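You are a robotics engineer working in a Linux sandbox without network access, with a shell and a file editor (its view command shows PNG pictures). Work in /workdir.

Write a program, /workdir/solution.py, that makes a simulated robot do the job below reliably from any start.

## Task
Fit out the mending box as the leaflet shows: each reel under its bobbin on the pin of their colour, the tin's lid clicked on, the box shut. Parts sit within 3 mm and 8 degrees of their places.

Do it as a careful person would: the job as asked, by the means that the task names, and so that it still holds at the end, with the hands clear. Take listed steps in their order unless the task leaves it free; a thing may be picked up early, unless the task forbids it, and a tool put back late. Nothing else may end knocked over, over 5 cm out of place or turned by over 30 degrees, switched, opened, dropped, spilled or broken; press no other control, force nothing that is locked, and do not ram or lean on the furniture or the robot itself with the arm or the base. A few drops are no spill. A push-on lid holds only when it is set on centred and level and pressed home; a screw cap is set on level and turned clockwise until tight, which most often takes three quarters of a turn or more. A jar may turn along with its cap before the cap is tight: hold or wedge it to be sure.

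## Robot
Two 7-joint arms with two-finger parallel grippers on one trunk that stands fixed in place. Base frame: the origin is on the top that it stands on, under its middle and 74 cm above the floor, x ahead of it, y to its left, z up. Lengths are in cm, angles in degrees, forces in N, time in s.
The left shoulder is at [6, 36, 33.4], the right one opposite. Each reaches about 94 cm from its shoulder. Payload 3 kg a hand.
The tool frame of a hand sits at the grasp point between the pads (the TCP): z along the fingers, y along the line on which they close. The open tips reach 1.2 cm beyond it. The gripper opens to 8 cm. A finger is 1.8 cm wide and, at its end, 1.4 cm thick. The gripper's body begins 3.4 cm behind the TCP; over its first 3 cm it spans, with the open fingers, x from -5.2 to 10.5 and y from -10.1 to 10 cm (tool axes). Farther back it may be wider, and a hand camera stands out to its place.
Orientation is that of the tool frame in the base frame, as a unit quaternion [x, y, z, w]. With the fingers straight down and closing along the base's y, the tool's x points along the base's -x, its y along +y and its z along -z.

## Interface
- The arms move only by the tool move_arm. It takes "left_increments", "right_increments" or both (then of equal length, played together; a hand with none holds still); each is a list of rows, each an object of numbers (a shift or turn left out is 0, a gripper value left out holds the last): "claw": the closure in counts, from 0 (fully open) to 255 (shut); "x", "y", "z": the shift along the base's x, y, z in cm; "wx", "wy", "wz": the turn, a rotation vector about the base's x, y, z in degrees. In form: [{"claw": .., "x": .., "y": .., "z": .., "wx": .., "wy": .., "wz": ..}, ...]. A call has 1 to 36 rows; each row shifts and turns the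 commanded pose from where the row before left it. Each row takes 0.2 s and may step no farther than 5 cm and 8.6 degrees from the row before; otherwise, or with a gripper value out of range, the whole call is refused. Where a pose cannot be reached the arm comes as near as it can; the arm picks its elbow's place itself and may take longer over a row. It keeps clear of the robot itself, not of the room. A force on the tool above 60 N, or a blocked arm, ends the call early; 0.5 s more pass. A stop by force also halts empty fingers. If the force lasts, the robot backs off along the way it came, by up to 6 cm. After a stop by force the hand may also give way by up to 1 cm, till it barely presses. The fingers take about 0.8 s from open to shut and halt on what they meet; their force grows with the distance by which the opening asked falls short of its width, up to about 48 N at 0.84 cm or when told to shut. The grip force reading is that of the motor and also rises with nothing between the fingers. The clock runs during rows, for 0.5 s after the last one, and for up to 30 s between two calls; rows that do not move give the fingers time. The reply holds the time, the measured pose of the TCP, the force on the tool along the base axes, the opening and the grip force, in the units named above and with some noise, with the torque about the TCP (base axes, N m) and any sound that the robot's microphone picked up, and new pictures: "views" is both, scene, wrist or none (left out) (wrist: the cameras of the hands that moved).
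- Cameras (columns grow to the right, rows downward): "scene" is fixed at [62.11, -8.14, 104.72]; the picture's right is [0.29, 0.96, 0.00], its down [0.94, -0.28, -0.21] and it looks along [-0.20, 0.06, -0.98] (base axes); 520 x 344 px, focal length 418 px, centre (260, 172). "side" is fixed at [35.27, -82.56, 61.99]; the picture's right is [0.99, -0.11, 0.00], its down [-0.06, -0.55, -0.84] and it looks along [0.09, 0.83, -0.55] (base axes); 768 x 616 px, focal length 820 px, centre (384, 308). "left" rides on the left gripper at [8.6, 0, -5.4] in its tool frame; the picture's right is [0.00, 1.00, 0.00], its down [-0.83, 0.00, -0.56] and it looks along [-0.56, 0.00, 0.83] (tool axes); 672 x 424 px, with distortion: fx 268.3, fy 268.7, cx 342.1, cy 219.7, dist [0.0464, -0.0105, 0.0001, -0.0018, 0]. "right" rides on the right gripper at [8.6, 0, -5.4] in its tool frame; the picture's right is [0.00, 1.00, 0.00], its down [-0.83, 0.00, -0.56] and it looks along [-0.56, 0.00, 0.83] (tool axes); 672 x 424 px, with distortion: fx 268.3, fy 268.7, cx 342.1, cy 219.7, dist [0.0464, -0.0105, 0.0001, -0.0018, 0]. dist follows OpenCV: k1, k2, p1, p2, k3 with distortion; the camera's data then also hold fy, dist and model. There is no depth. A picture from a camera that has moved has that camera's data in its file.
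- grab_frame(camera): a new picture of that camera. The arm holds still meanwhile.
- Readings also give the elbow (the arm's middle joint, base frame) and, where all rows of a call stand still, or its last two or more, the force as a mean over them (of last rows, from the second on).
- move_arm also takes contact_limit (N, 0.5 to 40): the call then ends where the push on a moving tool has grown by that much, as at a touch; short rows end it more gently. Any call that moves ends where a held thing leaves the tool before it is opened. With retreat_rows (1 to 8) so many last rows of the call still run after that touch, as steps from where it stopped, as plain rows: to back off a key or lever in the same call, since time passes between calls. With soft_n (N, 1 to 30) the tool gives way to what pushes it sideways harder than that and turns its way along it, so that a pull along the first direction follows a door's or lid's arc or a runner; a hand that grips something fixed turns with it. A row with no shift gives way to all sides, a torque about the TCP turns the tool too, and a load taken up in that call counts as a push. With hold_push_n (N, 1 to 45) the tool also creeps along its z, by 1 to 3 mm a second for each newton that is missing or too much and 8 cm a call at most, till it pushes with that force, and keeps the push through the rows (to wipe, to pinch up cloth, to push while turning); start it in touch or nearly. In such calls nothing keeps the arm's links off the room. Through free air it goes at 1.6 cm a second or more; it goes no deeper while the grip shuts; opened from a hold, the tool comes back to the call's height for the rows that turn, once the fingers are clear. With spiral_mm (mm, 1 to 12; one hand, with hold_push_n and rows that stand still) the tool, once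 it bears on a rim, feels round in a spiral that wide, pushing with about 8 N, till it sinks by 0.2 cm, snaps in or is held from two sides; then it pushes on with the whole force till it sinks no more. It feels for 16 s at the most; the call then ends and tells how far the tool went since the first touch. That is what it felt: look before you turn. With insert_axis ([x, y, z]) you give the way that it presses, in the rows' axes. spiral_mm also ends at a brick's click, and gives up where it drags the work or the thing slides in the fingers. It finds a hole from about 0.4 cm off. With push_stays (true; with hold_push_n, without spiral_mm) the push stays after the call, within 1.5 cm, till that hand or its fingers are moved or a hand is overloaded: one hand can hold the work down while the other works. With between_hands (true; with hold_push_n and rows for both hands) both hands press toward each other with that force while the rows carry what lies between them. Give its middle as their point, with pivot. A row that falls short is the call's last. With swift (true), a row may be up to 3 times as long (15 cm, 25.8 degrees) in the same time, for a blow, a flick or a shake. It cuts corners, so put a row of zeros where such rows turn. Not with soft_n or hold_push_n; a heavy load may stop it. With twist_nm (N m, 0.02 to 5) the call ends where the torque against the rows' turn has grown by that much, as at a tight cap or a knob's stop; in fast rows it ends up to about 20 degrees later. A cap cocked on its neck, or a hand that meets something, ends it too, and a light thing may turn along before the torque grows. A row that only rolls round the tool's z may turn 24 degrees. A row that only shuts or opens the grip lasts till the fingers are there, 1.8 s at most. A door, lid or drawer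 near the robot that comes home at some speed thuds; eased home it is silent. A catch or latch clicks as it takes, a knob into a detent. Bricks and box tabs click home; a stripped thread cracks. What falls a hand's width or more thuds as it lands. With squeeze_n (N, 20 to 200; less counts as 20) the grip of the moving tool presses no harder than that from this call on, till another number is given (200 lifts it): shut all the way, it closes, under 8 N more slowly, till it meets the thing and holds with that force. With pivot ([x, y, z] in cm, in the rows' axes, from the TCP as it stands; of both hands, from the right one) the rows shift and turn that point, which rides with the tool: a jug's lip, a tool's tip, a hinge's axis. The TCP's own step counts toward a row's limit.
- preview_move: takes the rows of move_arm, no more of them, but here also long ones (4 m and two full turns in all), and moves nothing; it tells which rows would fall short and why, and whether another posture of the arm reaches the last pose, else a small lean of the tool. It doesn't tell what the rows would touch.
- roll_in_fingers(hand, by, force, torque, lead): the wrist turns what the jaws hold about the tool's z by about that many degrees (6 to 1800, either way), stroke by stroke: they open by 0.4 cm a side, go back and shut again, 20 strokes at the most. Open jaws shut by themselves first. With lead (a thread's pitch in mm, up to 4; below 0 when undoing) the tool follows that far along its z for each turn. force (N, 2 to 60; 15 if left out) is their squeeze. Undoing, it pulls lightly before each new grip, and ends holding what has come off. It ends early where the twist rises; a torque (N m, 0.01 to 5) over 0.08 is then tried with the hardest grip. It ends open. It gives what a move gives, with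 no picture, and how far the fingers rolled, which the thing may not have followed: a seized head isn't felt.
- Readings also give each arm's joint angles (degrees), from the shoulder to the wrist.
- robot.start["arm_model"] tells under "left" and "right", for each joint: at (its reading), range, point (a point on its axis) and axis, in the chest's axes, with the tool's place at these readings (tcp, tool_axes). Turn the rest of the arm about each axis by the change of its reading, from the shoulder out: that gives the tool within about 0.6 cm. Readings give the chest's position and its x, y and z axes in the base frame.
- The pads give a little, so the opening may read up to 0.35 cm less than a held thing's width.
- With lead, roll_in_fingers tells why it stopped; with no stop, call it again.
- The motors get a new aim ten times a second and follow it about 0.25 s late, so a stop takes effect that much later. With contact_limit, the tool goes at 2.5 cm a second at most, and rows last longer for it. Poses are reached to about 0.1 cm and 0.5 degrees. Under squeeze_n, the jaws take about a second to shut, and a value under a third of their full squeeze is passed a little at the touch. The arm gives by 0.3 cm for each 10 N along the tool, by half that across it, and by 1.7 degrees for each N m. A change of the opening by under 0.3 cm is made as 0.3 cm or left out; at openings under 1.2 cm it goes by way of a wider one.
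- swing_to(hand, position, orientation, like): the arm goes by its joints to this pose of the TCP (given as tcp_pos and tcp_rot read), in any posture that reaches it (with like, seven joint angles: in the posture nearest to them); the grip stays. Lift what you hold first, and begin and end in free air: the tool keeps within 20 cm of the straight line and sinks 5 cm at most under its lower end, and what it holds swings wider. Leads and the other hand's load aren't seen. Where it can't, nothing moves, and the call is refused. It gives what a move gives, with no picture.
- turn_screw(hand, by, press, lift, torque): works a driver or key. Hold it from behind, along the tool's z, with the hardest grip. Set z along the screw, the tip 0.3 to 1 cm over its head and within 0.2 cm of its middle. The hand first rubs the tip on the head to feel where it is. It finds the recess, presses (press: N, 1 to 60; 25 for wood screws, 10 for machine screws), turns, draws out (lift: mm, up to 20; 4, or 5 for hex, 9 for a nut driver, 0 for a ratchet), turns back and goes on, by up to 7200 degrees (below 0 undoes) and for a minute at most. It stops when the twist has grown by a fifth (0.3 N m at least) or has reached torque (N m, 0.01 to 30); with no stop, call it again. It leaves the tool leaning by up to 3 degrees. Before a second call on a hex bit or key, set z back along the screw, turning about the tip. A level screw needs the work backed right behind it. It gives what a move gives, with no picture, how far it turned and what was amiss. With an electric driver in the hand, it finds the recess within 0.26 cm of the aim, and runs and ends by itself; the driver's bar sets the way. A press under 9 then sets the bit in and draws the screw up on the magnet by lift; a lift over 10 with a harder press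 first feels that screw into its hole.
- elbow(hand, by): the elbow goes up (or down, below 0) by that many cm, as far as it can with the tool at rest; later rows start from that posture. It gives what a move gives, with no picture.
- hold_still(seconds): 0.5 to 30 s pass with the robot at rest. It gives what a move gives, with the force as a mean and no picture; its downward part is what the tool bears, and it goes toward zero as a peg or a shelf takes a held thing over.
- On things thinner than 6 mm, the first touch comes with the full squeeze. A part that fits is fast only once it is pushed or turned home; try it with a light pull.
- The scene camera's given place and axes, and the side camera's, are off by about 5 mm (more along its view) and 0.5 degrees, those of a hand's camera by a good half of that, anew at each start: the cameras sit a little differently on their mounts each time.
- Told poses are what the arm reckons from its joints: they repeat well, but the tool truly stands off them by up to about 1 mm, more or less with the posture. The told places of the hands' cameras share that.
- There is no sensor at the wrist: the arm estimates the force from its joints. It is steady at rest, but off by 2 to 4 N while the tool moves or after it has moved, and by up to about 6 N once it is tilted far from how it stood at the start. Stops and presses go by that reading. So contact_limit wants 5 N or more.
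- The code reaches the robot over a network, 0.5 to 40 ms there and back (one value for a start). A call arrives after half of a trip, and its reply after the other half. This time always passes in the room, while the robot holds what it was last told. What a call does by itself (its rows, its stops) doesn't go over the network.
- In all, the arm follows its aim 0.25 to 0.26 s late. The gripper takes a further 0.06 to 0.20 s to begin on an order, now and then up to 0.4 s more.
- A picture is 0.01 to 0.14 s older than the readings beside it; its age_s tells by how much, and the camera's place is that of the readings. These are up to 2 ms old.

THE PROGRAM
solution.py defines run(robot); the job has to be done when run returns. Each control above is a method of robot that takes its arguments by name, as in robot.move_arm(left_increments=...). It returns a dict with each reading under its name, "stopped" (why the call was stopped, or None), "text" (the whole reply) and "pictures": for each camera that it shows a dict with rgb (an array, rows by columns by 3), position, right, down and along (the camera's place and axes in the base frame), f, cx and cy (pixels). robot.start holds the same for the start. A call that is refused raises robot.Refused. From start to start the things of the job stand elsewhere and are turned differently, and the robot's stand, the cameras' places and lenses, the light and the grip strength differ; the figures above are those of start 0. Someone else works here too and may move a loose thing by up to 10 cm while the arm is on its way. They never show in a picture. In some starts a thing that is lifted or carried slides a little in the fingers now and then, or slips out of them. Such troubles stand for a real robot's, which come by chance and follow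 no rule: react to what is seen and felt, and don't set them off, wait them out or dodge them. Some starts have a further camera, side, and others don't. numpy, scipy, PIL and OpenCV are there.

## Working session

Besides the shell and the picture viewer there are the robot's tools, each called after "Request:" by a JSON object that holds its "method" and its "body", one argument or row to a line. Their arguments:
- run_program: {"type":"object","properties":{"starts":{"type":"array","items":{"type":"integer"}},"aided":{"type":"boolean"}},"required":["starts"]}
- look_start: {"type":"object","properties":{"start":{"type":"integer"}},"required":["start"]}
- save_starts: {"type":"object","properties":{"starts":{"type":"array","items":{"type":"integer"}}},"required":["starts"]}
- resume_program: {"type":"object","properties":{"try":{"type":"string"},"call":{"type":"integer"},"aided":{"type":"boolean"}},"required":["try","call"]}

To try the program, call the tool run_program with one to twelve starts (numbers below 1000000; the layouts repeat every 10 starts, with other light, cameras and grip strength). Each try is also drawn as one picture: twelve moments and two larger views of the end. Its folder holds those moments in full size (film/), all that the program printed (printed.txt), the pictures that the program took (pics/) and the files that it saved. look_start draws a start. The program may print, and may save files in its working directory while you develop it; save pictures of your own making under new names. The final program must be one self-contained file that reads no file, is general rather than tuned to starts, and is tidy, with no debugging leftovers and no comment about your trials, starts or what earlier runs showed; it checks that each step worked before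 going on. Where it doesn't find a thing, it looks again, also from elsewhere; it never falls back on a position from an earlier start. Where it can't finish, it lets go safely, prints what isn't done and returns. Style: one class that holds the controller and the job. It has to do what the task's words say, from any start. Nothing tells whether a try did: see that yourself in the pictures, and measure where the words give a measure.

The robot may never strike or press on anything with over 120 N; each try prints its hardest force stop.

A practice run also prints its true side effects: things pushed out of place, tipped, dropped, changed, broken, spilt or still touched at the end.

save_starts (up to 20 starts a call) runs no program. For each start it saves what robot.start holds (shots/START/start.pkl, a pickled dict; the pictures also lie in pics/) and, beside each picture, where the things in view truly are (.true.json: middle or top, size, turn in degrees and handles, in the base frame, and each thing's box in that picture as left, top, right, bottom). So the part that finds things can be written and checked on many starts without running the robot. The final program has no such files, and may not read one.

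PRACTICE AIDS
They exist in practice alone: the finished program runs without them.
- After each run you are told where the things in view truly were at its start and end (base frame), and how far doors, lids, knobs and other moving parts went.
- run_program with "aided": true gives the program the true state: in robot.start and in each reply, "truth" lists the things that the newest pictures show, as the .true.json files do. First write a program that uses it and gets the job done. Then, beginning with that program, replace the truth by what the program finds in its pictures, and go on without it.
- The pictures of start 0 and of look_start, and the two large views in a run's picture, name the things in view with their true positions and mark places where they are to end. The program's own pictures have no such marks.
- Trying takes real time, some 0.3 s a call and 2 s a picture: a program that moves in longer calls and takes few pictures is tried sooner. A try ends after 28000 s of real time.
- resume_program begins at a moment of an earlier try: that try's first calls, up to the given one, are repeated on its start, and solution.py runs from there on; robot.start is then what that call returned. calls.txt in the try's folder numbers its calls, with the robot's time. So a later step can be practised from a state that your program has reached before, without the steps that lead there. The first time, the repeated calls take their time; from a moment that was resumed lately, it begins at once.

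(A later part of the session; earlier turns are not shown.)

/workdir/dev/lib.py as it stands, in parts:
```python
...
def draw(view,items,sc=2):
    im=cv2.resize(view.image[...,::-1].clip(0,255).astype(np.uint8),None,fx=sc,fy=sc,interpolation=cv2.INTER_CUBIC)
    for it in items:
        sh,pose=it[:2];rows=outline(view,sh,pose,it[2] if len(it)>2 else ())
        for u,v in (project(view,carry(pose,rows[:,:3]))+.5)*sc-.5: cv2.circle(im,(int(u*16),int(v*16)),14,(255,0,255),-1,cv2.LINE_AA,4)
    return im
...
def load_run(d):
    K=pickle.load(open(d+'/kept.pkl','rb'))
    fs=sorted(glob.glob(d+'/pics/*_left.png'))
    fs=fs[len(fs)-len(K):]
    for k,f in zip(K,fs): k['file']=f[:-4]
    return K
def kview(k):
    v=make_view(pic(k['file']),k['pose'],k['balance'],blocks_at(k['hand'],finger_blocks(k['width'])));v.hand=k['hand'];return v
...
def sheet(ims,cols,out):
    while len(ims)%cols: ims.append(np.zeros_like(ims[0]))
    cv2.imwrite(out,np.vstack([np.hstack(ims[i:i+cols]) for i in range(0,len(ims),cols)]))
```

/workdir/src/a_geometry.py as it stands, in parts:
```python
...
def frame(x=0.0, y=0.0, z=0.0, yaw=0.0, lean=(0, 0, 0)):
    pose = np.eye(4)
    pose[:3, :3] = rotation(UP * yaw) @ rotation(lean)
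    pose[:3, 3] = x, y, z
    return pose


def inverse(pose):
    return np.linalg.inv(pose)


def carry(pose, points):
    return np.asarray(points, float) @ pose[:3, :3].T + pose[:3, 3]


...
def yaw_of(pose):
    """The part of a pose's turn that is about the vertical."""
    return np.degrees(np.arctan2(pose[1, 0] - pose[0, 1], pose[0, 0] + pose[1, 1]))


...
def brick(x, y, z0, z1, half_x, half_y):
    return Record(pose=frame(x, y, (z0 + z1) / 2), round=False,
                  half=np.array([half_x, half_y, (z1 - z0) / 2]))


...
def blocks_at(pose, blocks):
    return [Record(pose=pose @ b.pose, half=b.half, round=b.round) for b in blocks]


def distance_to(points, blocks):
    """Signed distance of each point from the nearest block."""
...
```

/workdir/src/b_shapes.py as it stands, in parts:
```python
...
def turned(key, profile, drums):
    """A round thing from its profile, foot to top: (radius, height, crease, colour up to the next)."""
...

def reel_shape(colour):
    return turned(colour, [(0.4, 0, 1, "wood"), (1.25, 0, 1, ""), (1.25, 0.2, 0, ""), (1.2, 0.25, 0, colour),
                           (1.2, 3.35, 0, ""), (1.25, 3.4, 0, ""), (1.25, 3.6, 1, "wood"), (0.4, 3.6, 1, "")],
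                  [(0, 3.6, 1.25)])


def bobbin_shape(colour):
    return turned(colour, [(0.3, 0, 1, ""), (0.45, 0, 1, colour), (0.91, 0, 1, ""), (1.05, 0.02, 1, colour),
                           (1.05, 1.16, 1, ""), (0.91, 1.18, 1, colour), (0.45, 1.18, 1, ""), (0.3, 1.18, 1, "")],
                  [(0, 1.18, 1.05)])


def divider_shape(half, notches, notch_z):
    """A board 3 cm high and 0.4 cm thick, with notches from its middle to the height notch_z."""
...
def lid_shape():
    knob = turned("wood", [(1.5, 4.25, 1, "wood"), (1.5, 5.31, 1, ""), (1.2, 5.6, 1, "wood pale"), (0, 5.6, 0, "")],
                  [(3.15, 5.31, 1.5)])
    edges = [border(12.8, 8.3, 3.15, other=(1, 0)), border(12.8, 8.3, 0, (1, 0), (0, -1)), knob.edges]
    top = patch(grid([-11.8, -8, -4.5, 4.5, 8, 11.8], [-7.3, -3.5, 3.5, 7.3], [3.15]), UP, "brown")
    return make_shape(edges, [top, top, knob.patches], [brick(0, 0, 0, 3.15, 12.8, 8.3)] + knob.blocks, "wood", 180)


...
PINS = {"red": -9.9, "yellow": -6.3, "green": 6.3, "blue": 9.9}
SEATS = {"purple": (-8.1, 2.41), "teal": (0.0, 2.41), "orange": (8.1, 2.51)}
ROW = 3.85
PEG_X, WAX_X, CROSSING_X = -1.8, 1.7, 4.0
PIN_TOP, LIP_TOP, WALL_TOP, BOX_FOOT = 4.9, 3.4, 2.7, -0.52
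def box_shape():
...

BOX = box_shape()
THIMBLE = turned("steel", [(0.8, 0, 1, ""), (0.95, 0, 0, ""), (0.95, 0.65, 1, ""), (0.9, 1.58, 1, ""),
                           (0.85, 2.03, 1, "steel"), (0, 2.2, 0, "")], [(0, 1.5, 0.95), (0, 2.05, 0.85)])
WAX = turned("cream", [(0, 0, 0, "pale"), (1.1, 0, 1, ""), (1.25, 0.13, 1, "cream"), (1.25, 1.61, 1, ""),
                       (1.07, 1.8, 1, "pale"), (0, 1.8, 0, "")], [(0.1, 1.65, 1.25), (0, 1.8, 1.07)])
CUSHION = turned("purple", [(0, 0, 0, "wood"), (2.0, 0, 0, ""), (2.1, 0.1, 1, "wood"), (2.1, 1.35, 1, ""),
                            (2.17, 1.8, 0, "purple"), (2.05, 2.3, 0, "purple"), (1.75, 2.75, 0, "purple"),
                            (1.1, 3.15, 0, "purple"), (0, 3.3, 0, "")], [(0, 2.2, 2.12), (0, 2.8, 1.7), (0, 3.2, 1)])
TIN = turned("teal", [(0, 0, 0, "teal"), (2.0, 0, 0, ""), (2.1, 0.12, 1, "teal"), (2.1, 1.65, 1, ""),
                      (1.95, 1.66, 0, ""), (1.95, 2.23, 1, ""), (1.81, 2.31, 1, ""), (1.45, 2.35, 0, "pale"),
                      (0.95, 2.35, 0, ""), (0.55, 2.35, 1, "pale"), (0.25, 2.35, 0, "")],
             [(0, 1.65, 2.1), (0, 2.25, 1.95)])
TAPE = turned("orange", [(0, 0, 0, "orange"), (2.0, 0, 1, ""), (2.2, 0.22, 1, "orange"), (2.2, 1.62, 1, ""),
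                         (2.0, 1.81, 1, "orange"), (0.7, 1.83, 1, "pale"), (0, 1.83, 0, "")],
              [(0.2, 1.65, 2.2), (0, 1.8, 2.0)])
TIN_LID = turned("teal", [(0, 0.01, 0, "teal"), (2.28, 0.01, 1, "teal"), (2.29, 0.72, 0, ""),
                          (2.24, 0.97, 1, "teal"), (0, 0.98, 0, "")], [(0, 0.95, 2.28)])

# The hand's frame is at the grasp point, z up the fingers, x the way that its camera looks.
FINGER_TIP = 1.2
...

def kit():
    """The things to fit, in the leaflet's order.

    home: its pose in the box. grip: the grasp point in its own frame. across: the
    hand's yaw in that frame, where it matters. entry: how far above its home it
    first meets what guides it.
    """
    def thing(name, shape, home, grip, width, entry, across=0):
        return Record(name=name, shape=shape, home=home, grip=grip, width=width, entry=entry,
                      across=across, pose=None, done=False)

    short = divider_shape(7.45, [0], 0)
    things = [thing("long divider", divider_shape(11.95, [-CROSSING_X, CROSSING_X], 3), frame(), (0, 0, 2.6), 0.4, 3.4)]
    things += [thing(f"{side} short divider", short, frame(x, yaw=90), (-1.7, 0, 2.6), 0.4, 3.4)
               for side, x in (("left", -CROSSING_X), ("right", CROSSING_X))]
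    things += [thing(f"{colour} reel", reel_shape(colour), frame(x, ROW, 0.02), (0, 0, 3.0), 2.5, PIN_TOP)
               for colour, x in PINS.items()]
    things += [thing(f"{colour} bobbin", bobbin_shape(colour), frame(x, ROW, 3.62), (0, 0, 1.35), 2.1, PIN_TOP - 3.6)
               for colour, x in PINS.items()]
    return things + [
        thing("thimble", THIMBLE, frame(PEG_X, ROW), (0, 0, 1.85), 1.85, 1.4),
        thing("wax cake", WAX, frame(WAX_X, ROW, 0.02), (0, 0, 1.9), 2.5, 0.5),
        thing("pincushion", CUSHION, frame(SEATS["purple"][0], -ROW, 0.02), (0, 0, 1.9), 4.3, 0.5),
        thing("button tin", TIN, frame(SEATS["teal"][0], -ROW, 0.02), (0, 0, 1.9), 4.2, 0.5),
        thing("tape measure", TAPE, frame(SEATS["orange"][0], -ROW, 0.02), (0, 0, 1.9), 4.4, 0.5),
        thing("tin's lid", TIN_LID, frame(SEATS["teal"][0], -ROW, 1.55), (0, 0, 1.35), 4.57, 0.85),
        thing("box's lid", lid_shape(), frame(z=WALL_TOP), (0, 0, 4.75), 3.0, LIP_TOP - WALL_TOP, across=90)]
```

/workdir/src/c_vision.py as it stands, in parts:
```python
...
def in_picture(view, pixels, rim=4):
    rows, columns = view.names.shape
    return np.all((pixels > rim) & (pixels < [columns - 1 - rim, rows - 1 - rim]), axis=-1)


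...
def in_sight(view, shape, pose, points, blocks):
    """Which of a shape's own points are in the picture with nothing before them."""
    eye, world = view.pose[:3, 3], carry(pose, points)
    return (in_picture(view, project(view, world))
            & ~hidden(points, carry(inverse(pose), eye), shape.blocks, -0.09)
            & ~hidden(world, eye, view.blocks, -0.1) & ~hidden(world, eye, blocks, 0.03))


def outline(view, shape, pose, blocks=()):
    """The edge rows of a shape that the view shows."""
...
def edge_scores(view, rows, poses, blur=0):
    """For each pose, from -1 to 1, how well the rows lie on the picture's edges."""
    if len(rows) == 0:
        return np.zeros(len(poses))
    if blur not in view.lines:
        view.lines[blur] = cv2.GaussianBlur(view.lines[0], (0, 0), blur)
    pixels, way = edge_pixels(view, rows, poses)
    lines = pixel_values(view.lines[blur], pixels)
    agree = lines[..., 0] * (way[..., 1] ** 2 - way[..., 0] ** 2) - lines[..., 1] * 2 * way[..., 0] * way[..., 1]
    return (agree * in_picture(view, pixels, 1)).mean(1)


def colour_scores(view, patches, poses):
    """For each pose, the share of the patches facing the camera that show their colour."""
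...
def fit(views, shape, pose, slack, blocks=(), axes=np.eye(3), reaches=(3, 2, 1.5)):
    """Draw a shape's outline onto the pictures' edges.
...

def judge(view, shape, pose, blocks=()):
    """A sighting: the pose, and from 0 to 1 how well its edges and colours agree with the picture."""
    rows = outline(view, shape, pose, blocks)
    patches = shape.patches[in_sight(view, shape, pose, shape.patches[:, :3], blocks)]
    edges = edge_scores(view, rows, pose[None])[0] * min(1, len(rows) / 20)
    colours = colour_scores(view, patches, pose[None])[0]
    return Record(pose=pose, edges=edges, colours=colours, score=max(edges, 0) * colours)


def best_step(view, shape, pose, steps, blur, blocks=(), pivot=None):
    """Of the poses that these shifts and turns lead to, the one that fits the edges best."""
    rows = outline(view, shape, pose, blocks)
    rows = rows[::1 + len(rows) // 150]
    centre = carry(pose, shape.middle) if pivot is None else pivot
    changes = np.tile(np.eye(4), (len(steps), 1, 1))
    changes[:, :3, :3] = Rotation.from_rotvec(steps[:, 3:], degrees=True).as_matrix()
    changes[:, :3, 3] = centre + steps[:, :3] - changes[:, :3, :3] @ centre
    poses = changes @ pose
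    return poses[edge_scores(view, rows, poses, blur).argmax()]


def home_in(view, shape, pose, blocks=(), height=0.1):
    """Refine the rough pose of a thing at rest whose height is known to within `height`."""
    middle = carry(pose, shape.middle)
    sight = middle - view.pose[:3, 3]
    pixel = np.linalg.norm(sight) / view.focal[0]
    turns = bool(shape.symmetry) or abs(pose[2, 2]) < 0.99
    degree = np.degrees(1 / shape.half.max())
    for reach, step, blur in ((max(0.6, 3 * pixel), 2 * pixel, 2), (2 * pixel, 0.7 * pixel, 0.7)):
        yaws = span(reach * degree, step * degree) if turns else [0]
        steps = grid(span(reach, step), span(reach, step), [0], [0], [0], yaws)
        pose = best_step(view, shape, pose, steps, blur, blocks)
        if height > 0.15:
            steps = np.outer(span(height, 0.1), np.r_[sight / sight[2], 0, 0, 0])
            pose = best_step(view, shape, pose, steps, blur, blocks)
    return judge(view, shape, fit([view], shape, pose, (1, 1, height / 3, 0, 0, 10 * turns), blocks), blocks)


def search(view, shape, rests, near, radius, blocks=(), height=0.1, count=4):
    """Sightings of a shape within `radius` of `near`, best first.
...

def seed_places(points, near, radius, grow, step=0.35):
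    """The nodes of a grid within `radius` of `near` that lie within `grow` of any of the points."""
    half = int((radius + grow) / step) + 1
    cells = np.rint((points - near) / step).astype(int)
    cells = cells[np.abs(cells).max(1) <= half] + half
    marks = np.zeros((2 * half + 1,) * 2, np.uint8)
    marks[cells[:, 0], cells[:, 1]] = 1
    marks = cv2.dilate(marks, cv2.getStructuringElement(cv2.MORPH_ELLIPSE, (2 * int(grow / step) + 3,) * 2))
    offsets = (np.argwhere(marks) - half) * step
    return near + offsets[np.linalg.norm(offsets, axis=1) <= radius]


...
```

View /tmp/a.png

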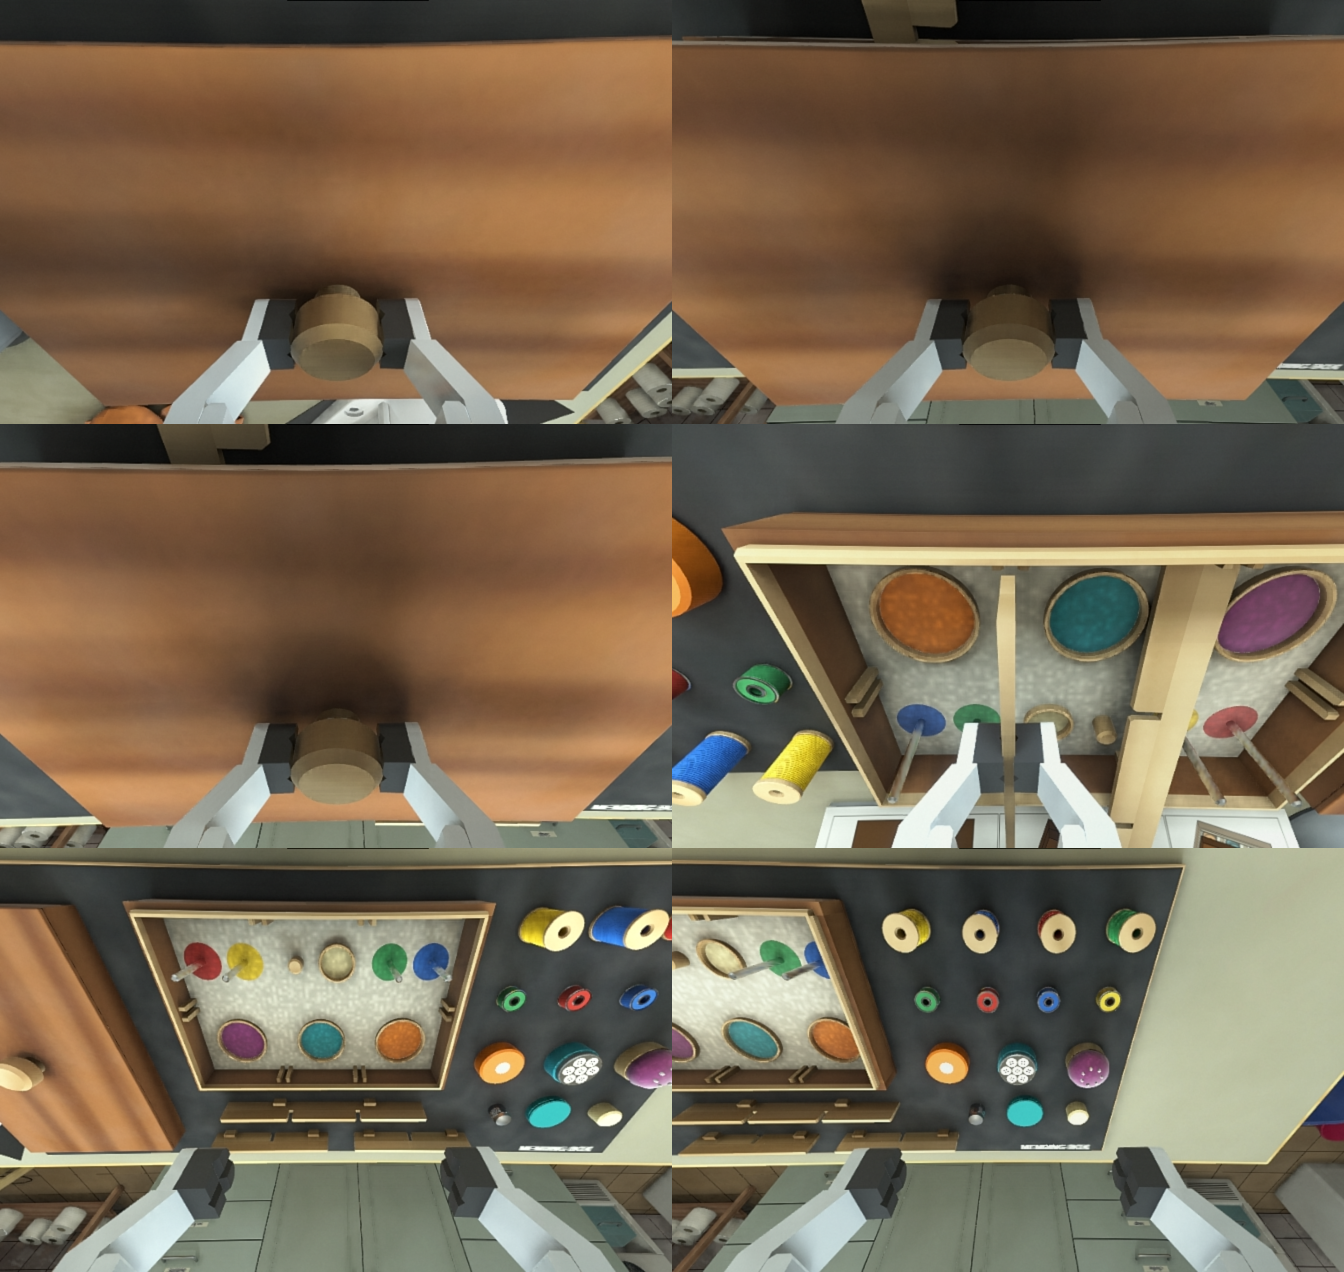

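```bash
cd /workdir && mkdir -p old && cp -r src old/src1 && python3 - <<'EOF'
import re
p='src/b_shapes.py';s=open(p).read()
a=s.index('def reel_shape');b=s.index('def bobbin_shape')
s=s[:a]+'''def reel_shape(colour):
    return turned(colour, [(0.4, 0, 1, "wood"), (1.25, 0, 1, ""), (1.25, 0.3, 0, ""), (1.17, 0.3, 1, colour),
                           (1.17, 3.3, 0, ""), (1.25, 3.3, 1, ""), (1.25, 3.6, 1, "wood"), (0.4, 3.6, 1, "")],
                  [(0, 3.6, 1.22)])


'''+s[b:]
a=s.index('THIMBLE = ');b=s.index('WAX = ')
s=s[:a]+'''THIMBLE = turned("steel", [(0.78, 0, 1, ""), (0.9, 0, 1, ""), (0.93, 0.65, 1, ""), (0.9, 1.58, 1, ""),
                           (0.86, 2.03, 1, "steel"), (0, 2.3, 0, "")], [(0, 2.05, 0.92)])
'''+s[b:]
a=s.index('TIN_LID = ');b=s.index("# The hand's frame")
s=s[:a]+'''TIN_LID = turned("teal", [(0, 0, 0, "teal"), (2.28, 0, 1, "teal"), (2.28, 0.9, 0, ""), (2.2, 1.0, 1, "teal"),
                          (0, 1.0, 0, "")], [(0, 0.95, 2.28)])


'''+s[b:]
a=s.index('def kit()')
s=s[:a]+'''def kit():
    """The things to fit, in the leaflet's order.

    home: its pose in the box. grip: the grasp point in its own frame. across: the
    hand's yaw in that frame, where it matters. entry: how far above its home it
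    first meets what guides it. snug: from how far above its home it may be pushed.
    """
    def thing(name, shape, home, grip, width, entry, snug, across=0):
        return Record(name=name, shape=shape, home=home, grip=grip, width=width, entry=entry, snug=snug,
                      across=across, pose=None, done=False)

    def seat(colour, z=0.02):
        return frame(SEATS[colour][0], -ROW, z)

    long, short = divider_shape(11.95, [-CROSSING_X, CROSSING_X], 3), divider_shape(7.45, [0], 0)
    return [
        thing("long divider", long, frame(), (0, 0, 2.6), 0.4, LIP_TOP, 1.8),
        *[thing(f"{which} short divider", short, frame(x, yaw=90), (-1.7, 0, 2.6), 0.4, LIP_TOP, 1.8)
          for which, x in (("first", -CROSSING_X), ("second", CROSSING_X))],
        *[thing(f"{colour} reel", reel_shape(colour), frame(x, ROW, 0.02), (0, 0, 3.0), 2.5, PIN_TOP, 0)
          for colour, x in PINS.items()],
        *[thing(f"{colour} bobbin", bobbin_shape(colour), frame(x, ROW, 3.62), (0, 0, 1.35), 2.1, PIN_TOP - 3.6, 0)
          for colour, x in PINS.items()],
        thing("thimble", THIMBLE, frame(PEG_X, ROW), (0, 0, 1.85), 1.85, 1.4, 0),
        thing("wax cake", WAX, frame(WAX_X, ROW, 0.02), (0, 0, 1.9), 2.5, 0.5, 0),
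        thing("pincushion", CUSHION, seat("purple"), (0, 0, 1.9), 4.3, 0.5, 0),
        thing("button tin", TIN, seat("teal"), (0, 0, 1.9), 4.2, 0.5, 0),
        thing("tape measure", TAPE, seat("orange"), (0, 0, 1.9), 4.4, 0.5, 0),
        thing("tin's lid", TIN_LID, seat("teal", 1.64), (0, 0, 1.35), 4.57, 0.75, 0.45),
        thing("box's lid", BOX_LID, frame(z=WALL_TOP), (0, 0, 4.75), 3.0, LIP_TOP - WALL_TOP, 0.45, across=90)]
'''
s=s.replace('BOX = box_shape()\n','BOX = box_shape()\nBOX_LID = lid_shape()\n')
open(p,'w').write(s)

p='src/c_vision.py';s=open(p).read()
a=s.index('def judge');b=s.index('def best_step')
s=s[:a]+'''def judge(views, shape, pose, blocks=()):
    """A sighting: the pose, and from 0 to 1 how well its edges and colours agree with the pictures."""
    marks, weights, seen = [], [], 0
    for view in views:
        rows = outline(view, shape, pose, blocks)
        patches = shape.patches[in_sight(view, shape, pose, shape.patches[:, :3], blocks)]
        marks.append([edge_scores(view, rows, pose[None])[0], colour_scores(view, patches, pose[None])[0]])
        weights.append((len(rows) / np.linalg.norm(view.pose[:3, 3] - pose[:3, 3])) ** 2 + 1e-9)
        seen += len(rows)
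    edges, colours = np.average(marks, axis=0, weights=weights) * [min(1, seen / 20), 1]
    return Record(pose=pose, edges=edges, colours=colours, score=max(edges, 0) * colours, seen=seen)


'''+s[b:]
s=s.replace('return judge(view, shape, fit([view]','return judge([view], shape, fit([view]')
s=s.replace('''def seed_places''','''def identify(views, shape, rests, near, radius, blocks):
    """The sightings from each view, checked against all the views and clear of the blocks, best first."""
    sightings = []
    for view in views:
        for sighting in search(view, shape, rests, near, radius, blocks, count=6):
            if sighting.score > 0.2:
                pose = fit(views, shape, sighting.pose, (1, 1, 0.03, 0, 0, 5 * bool(shape.symmetry)), blocks)
                if distance_to(carry(pose, shape.edges[:, :3]), blocks).min() > -0.2:
                    sightings.append(judge(views, shape, pose, blocks))
    return sorted(sightings, key=lambda sighting: -sighting.score)


def seed_places''')
open(p,'w').write(s)
EOF
cat > dev/t4.py <<'EOF'
exec(open('/workdir/dev/lib.py').read())
K=load_run(sys.argv[1]);ids=[int(a) for a in sys.argv[2:]] or (5,6,7)
views=[kview(K[i]) for i in ids];k=K[ids[0]];mat=k['mat'];blocks=blocks_at(k['box'],BOX.blocks+[brick(0,0,-1,0,12.8,8.3)])
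for t in sorted(kit(),key=lambda t:-t.shape.half.max()):
    t0=time.time();z=mat[2,3]
    rests=[frame(z=z,yaw=yaw_of(mat)+a) for a in ((0,90) if t.shape.symmetry else (0,))]
    S=identify(views,t.shape,rests,carry(mat,(0,-6,0)),45,blocks);out=[];seen=[]
    for s in S:
        p=(inverse(mat)@s.pose)[:2,3]
        if all(np.linalg.norm(p-q)>.3 for q in seen): seen.append(p);out.append(f'{s.score:.2f}{p.round(1)}')
    print(t.name,f'{time.time()-t0:.1f}s',*out[:5])
    if S: blocks=blocks+blocks_at(S[0].pose,t.shape.blocks)
EOF
python3 dev/t4.py data/r4
```

```text
box's lid 1.9s 0.75[-27.  -5.] 0.36[-28.1  -5. ] 0.26[-27.    2.8] 0.18[-25.4  -5. ] 0.02[-24.5  -3.6]
long divider 2.3s 0.62[ -0. -13.] 0.56[10.9 10.4] 0.56[12.8 10.4] 0.56[14.8 10.4] 0.54[-24.7  10.5]
first short divider 1.8s 0.66[-29.2  10.5] 0.62[-29.7  10.5] 0.53[ 11.2 -18.5] 0.46[ -7.2 -18.5] 0.42[31.5 10.4]
second short divider 1.7s 0.53[ 11.2 -18.5] 0.46[ -7.2 -18.5] 0.42[31.5 10.4] 0.39[32.4 10.4]
tin's lid 0.7s 0.78[ 27.5 -14. ]
tape measure 0.9s 0.76[19.  -6.5]
pincushion 1.1s 0.43[34.  -6.5] 0.29[33.7 -6.1] 0.26[33.7 -5.7]
button tin 0.8s 0.49[26.5 -6.5]
red reel 0.7s 0.66[29.4  6.5]
yellow reel 0.8s 0.45[18.   6.5]
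green reel 0.4s 0.64[35.1  6.5]
blue reel 0.5s 0.52[23.7  6.5]
wax cake 1.0s 0.68[ 34. -14.] 0.21[  5.7 -19. ] 0.05[  0.6 -21. ]
red bobbin 0.6s 0.51[23.7  0.5]
yellow bobbin 0.5s 0.56[35.1  0.5]
green bobbin 0.7s 0.56[18.   0.5]
blue bobbin 0.5s 0.56[29.4  0.5]
thimble 0.9s 0.46[ 21.5 -14. ] 0.14[-34.3 -21. ]
```

```bash
cd /workdir && python3 - <<'EOF'
p='src/c_vision.py';s=open(p).read()
s=s.replace('''    return (agree * in_picture(view, pixels, 1)).mean(1)
''','''    parallel = (abs(rows[:, 3:6] @ rows[:, 3:6].T) > 0.9).sum(1)
    return np.average(agree * in_picture(view, pixels, 1), axis=1, weights=1 / (parallel + 10))
''').replace('''"""For each pose, from -1 to 1, how well the rows lie on the picture's edges."""''','''"""For each pose, from -1 to 1, how well the rows lie on the picture's edges; all directions count alike."""''')
open(p,'w').write(s)
EOF
python3 dev/t4.py data/r4; python3 dev/t4.py data/r4 0 1 2 3 4 5 6 7 | head -4; python3 - <<'EOF'
exec(open('/workdir/dev/lib.py').read())
K=load_run('data/r4');T=kit();m=K[6]['mat']
it=[(T[0].shape,m@frame(0,-13)),(T[1].shape,m@frame(-7.2,-18.5)),(T[1].shape,m@frame(11.15,-18.5)),(T[1].shape,m@frame(-29.2,10.5))]
sheet([draw(kview(K[i]),it,2)[:640] for i in (5,6)],1,'/tmp/a.png')
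EOF
```

```text
box's lid 2.2s 0.71[-27.  -5.] 0.29[-28.1  -5. ] 0.05[-25.6  -4.5] 0.00[-24.4  -3.4]
long divider 2.1s 0.49[ -0. -13.] 0.28[21.8 10.4] 0.21[-1.7 10.5]
first short divider 1.7s 0.38[ 11.2 -18.5] 0.36[ -7.2 -18.5]
second short divider 1.6s 0.36[ -7.2 -18.5]
tin's lid 0.7s 0.76[ 27.5 -14. ]
tape measure 0.9s 0.75[19.  -6.5]
pincushion 1.0s 0.42[34.  -6.5] 0.26[33.7 -5.7]
button tin 0.8s 0.50[26.5 -6.5]
red reel 0.7s 0.66[29.4  6.5]
yellow reel 0.9s 0.45[18.   6.5]
green reel 0.4s 0.64[35.1  6.5]
blue reel 0.6s 0.52[23.7  6.5]
wax cake 1.1s 0.68[ 34. -14.] 0.19[  5.7 -19. ] 0.00[  0.2 -20.6]
red bobbin 0.7s 0.51[23.7  0.5]
yellow bobbin 0.6s 0.55[35.1  0.5]
green bobbin 0.9s 0.56[18.   0.5]
blue bobbin 0.6s 0.56[29.4  0.5] 0.21[29.5  0.1]
thimble 1.0s 0.45[ 21.5 -14. ] 0.14[-34.3 -21. ]
box's lid 6.0s 0.36[-26.4  -5.7] 0.24[-27.   -5.8] 0.19[-26.2  -5.3] 0.12[-25.3  -5.1] 0.07[-31.4 -11.2]
long divider 7.5s 0.21[  0.8 -14.1] 0.21[  0.5 -13.9] 0.15[16.9 10.1] 0.11[-5.6 -8.9] 0.07[2.2 9.9]
first short divider 7.1s 0.24[ -6.5 -19.4] 0.23[ 11.8 -19.5] 0.22[ -6.6 -19.9] 0.21[  5.8 -14.1] 0.16[ -7.1 -19.6]
second short divider 6.6s 0.23[ 11.8 -19.5] 0.21[ -6.9 -19.4] 0.21[  5.8 -14.1] 0.19[ -6.5 -19.2] 0.12[ 12.3 -19.7]
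```

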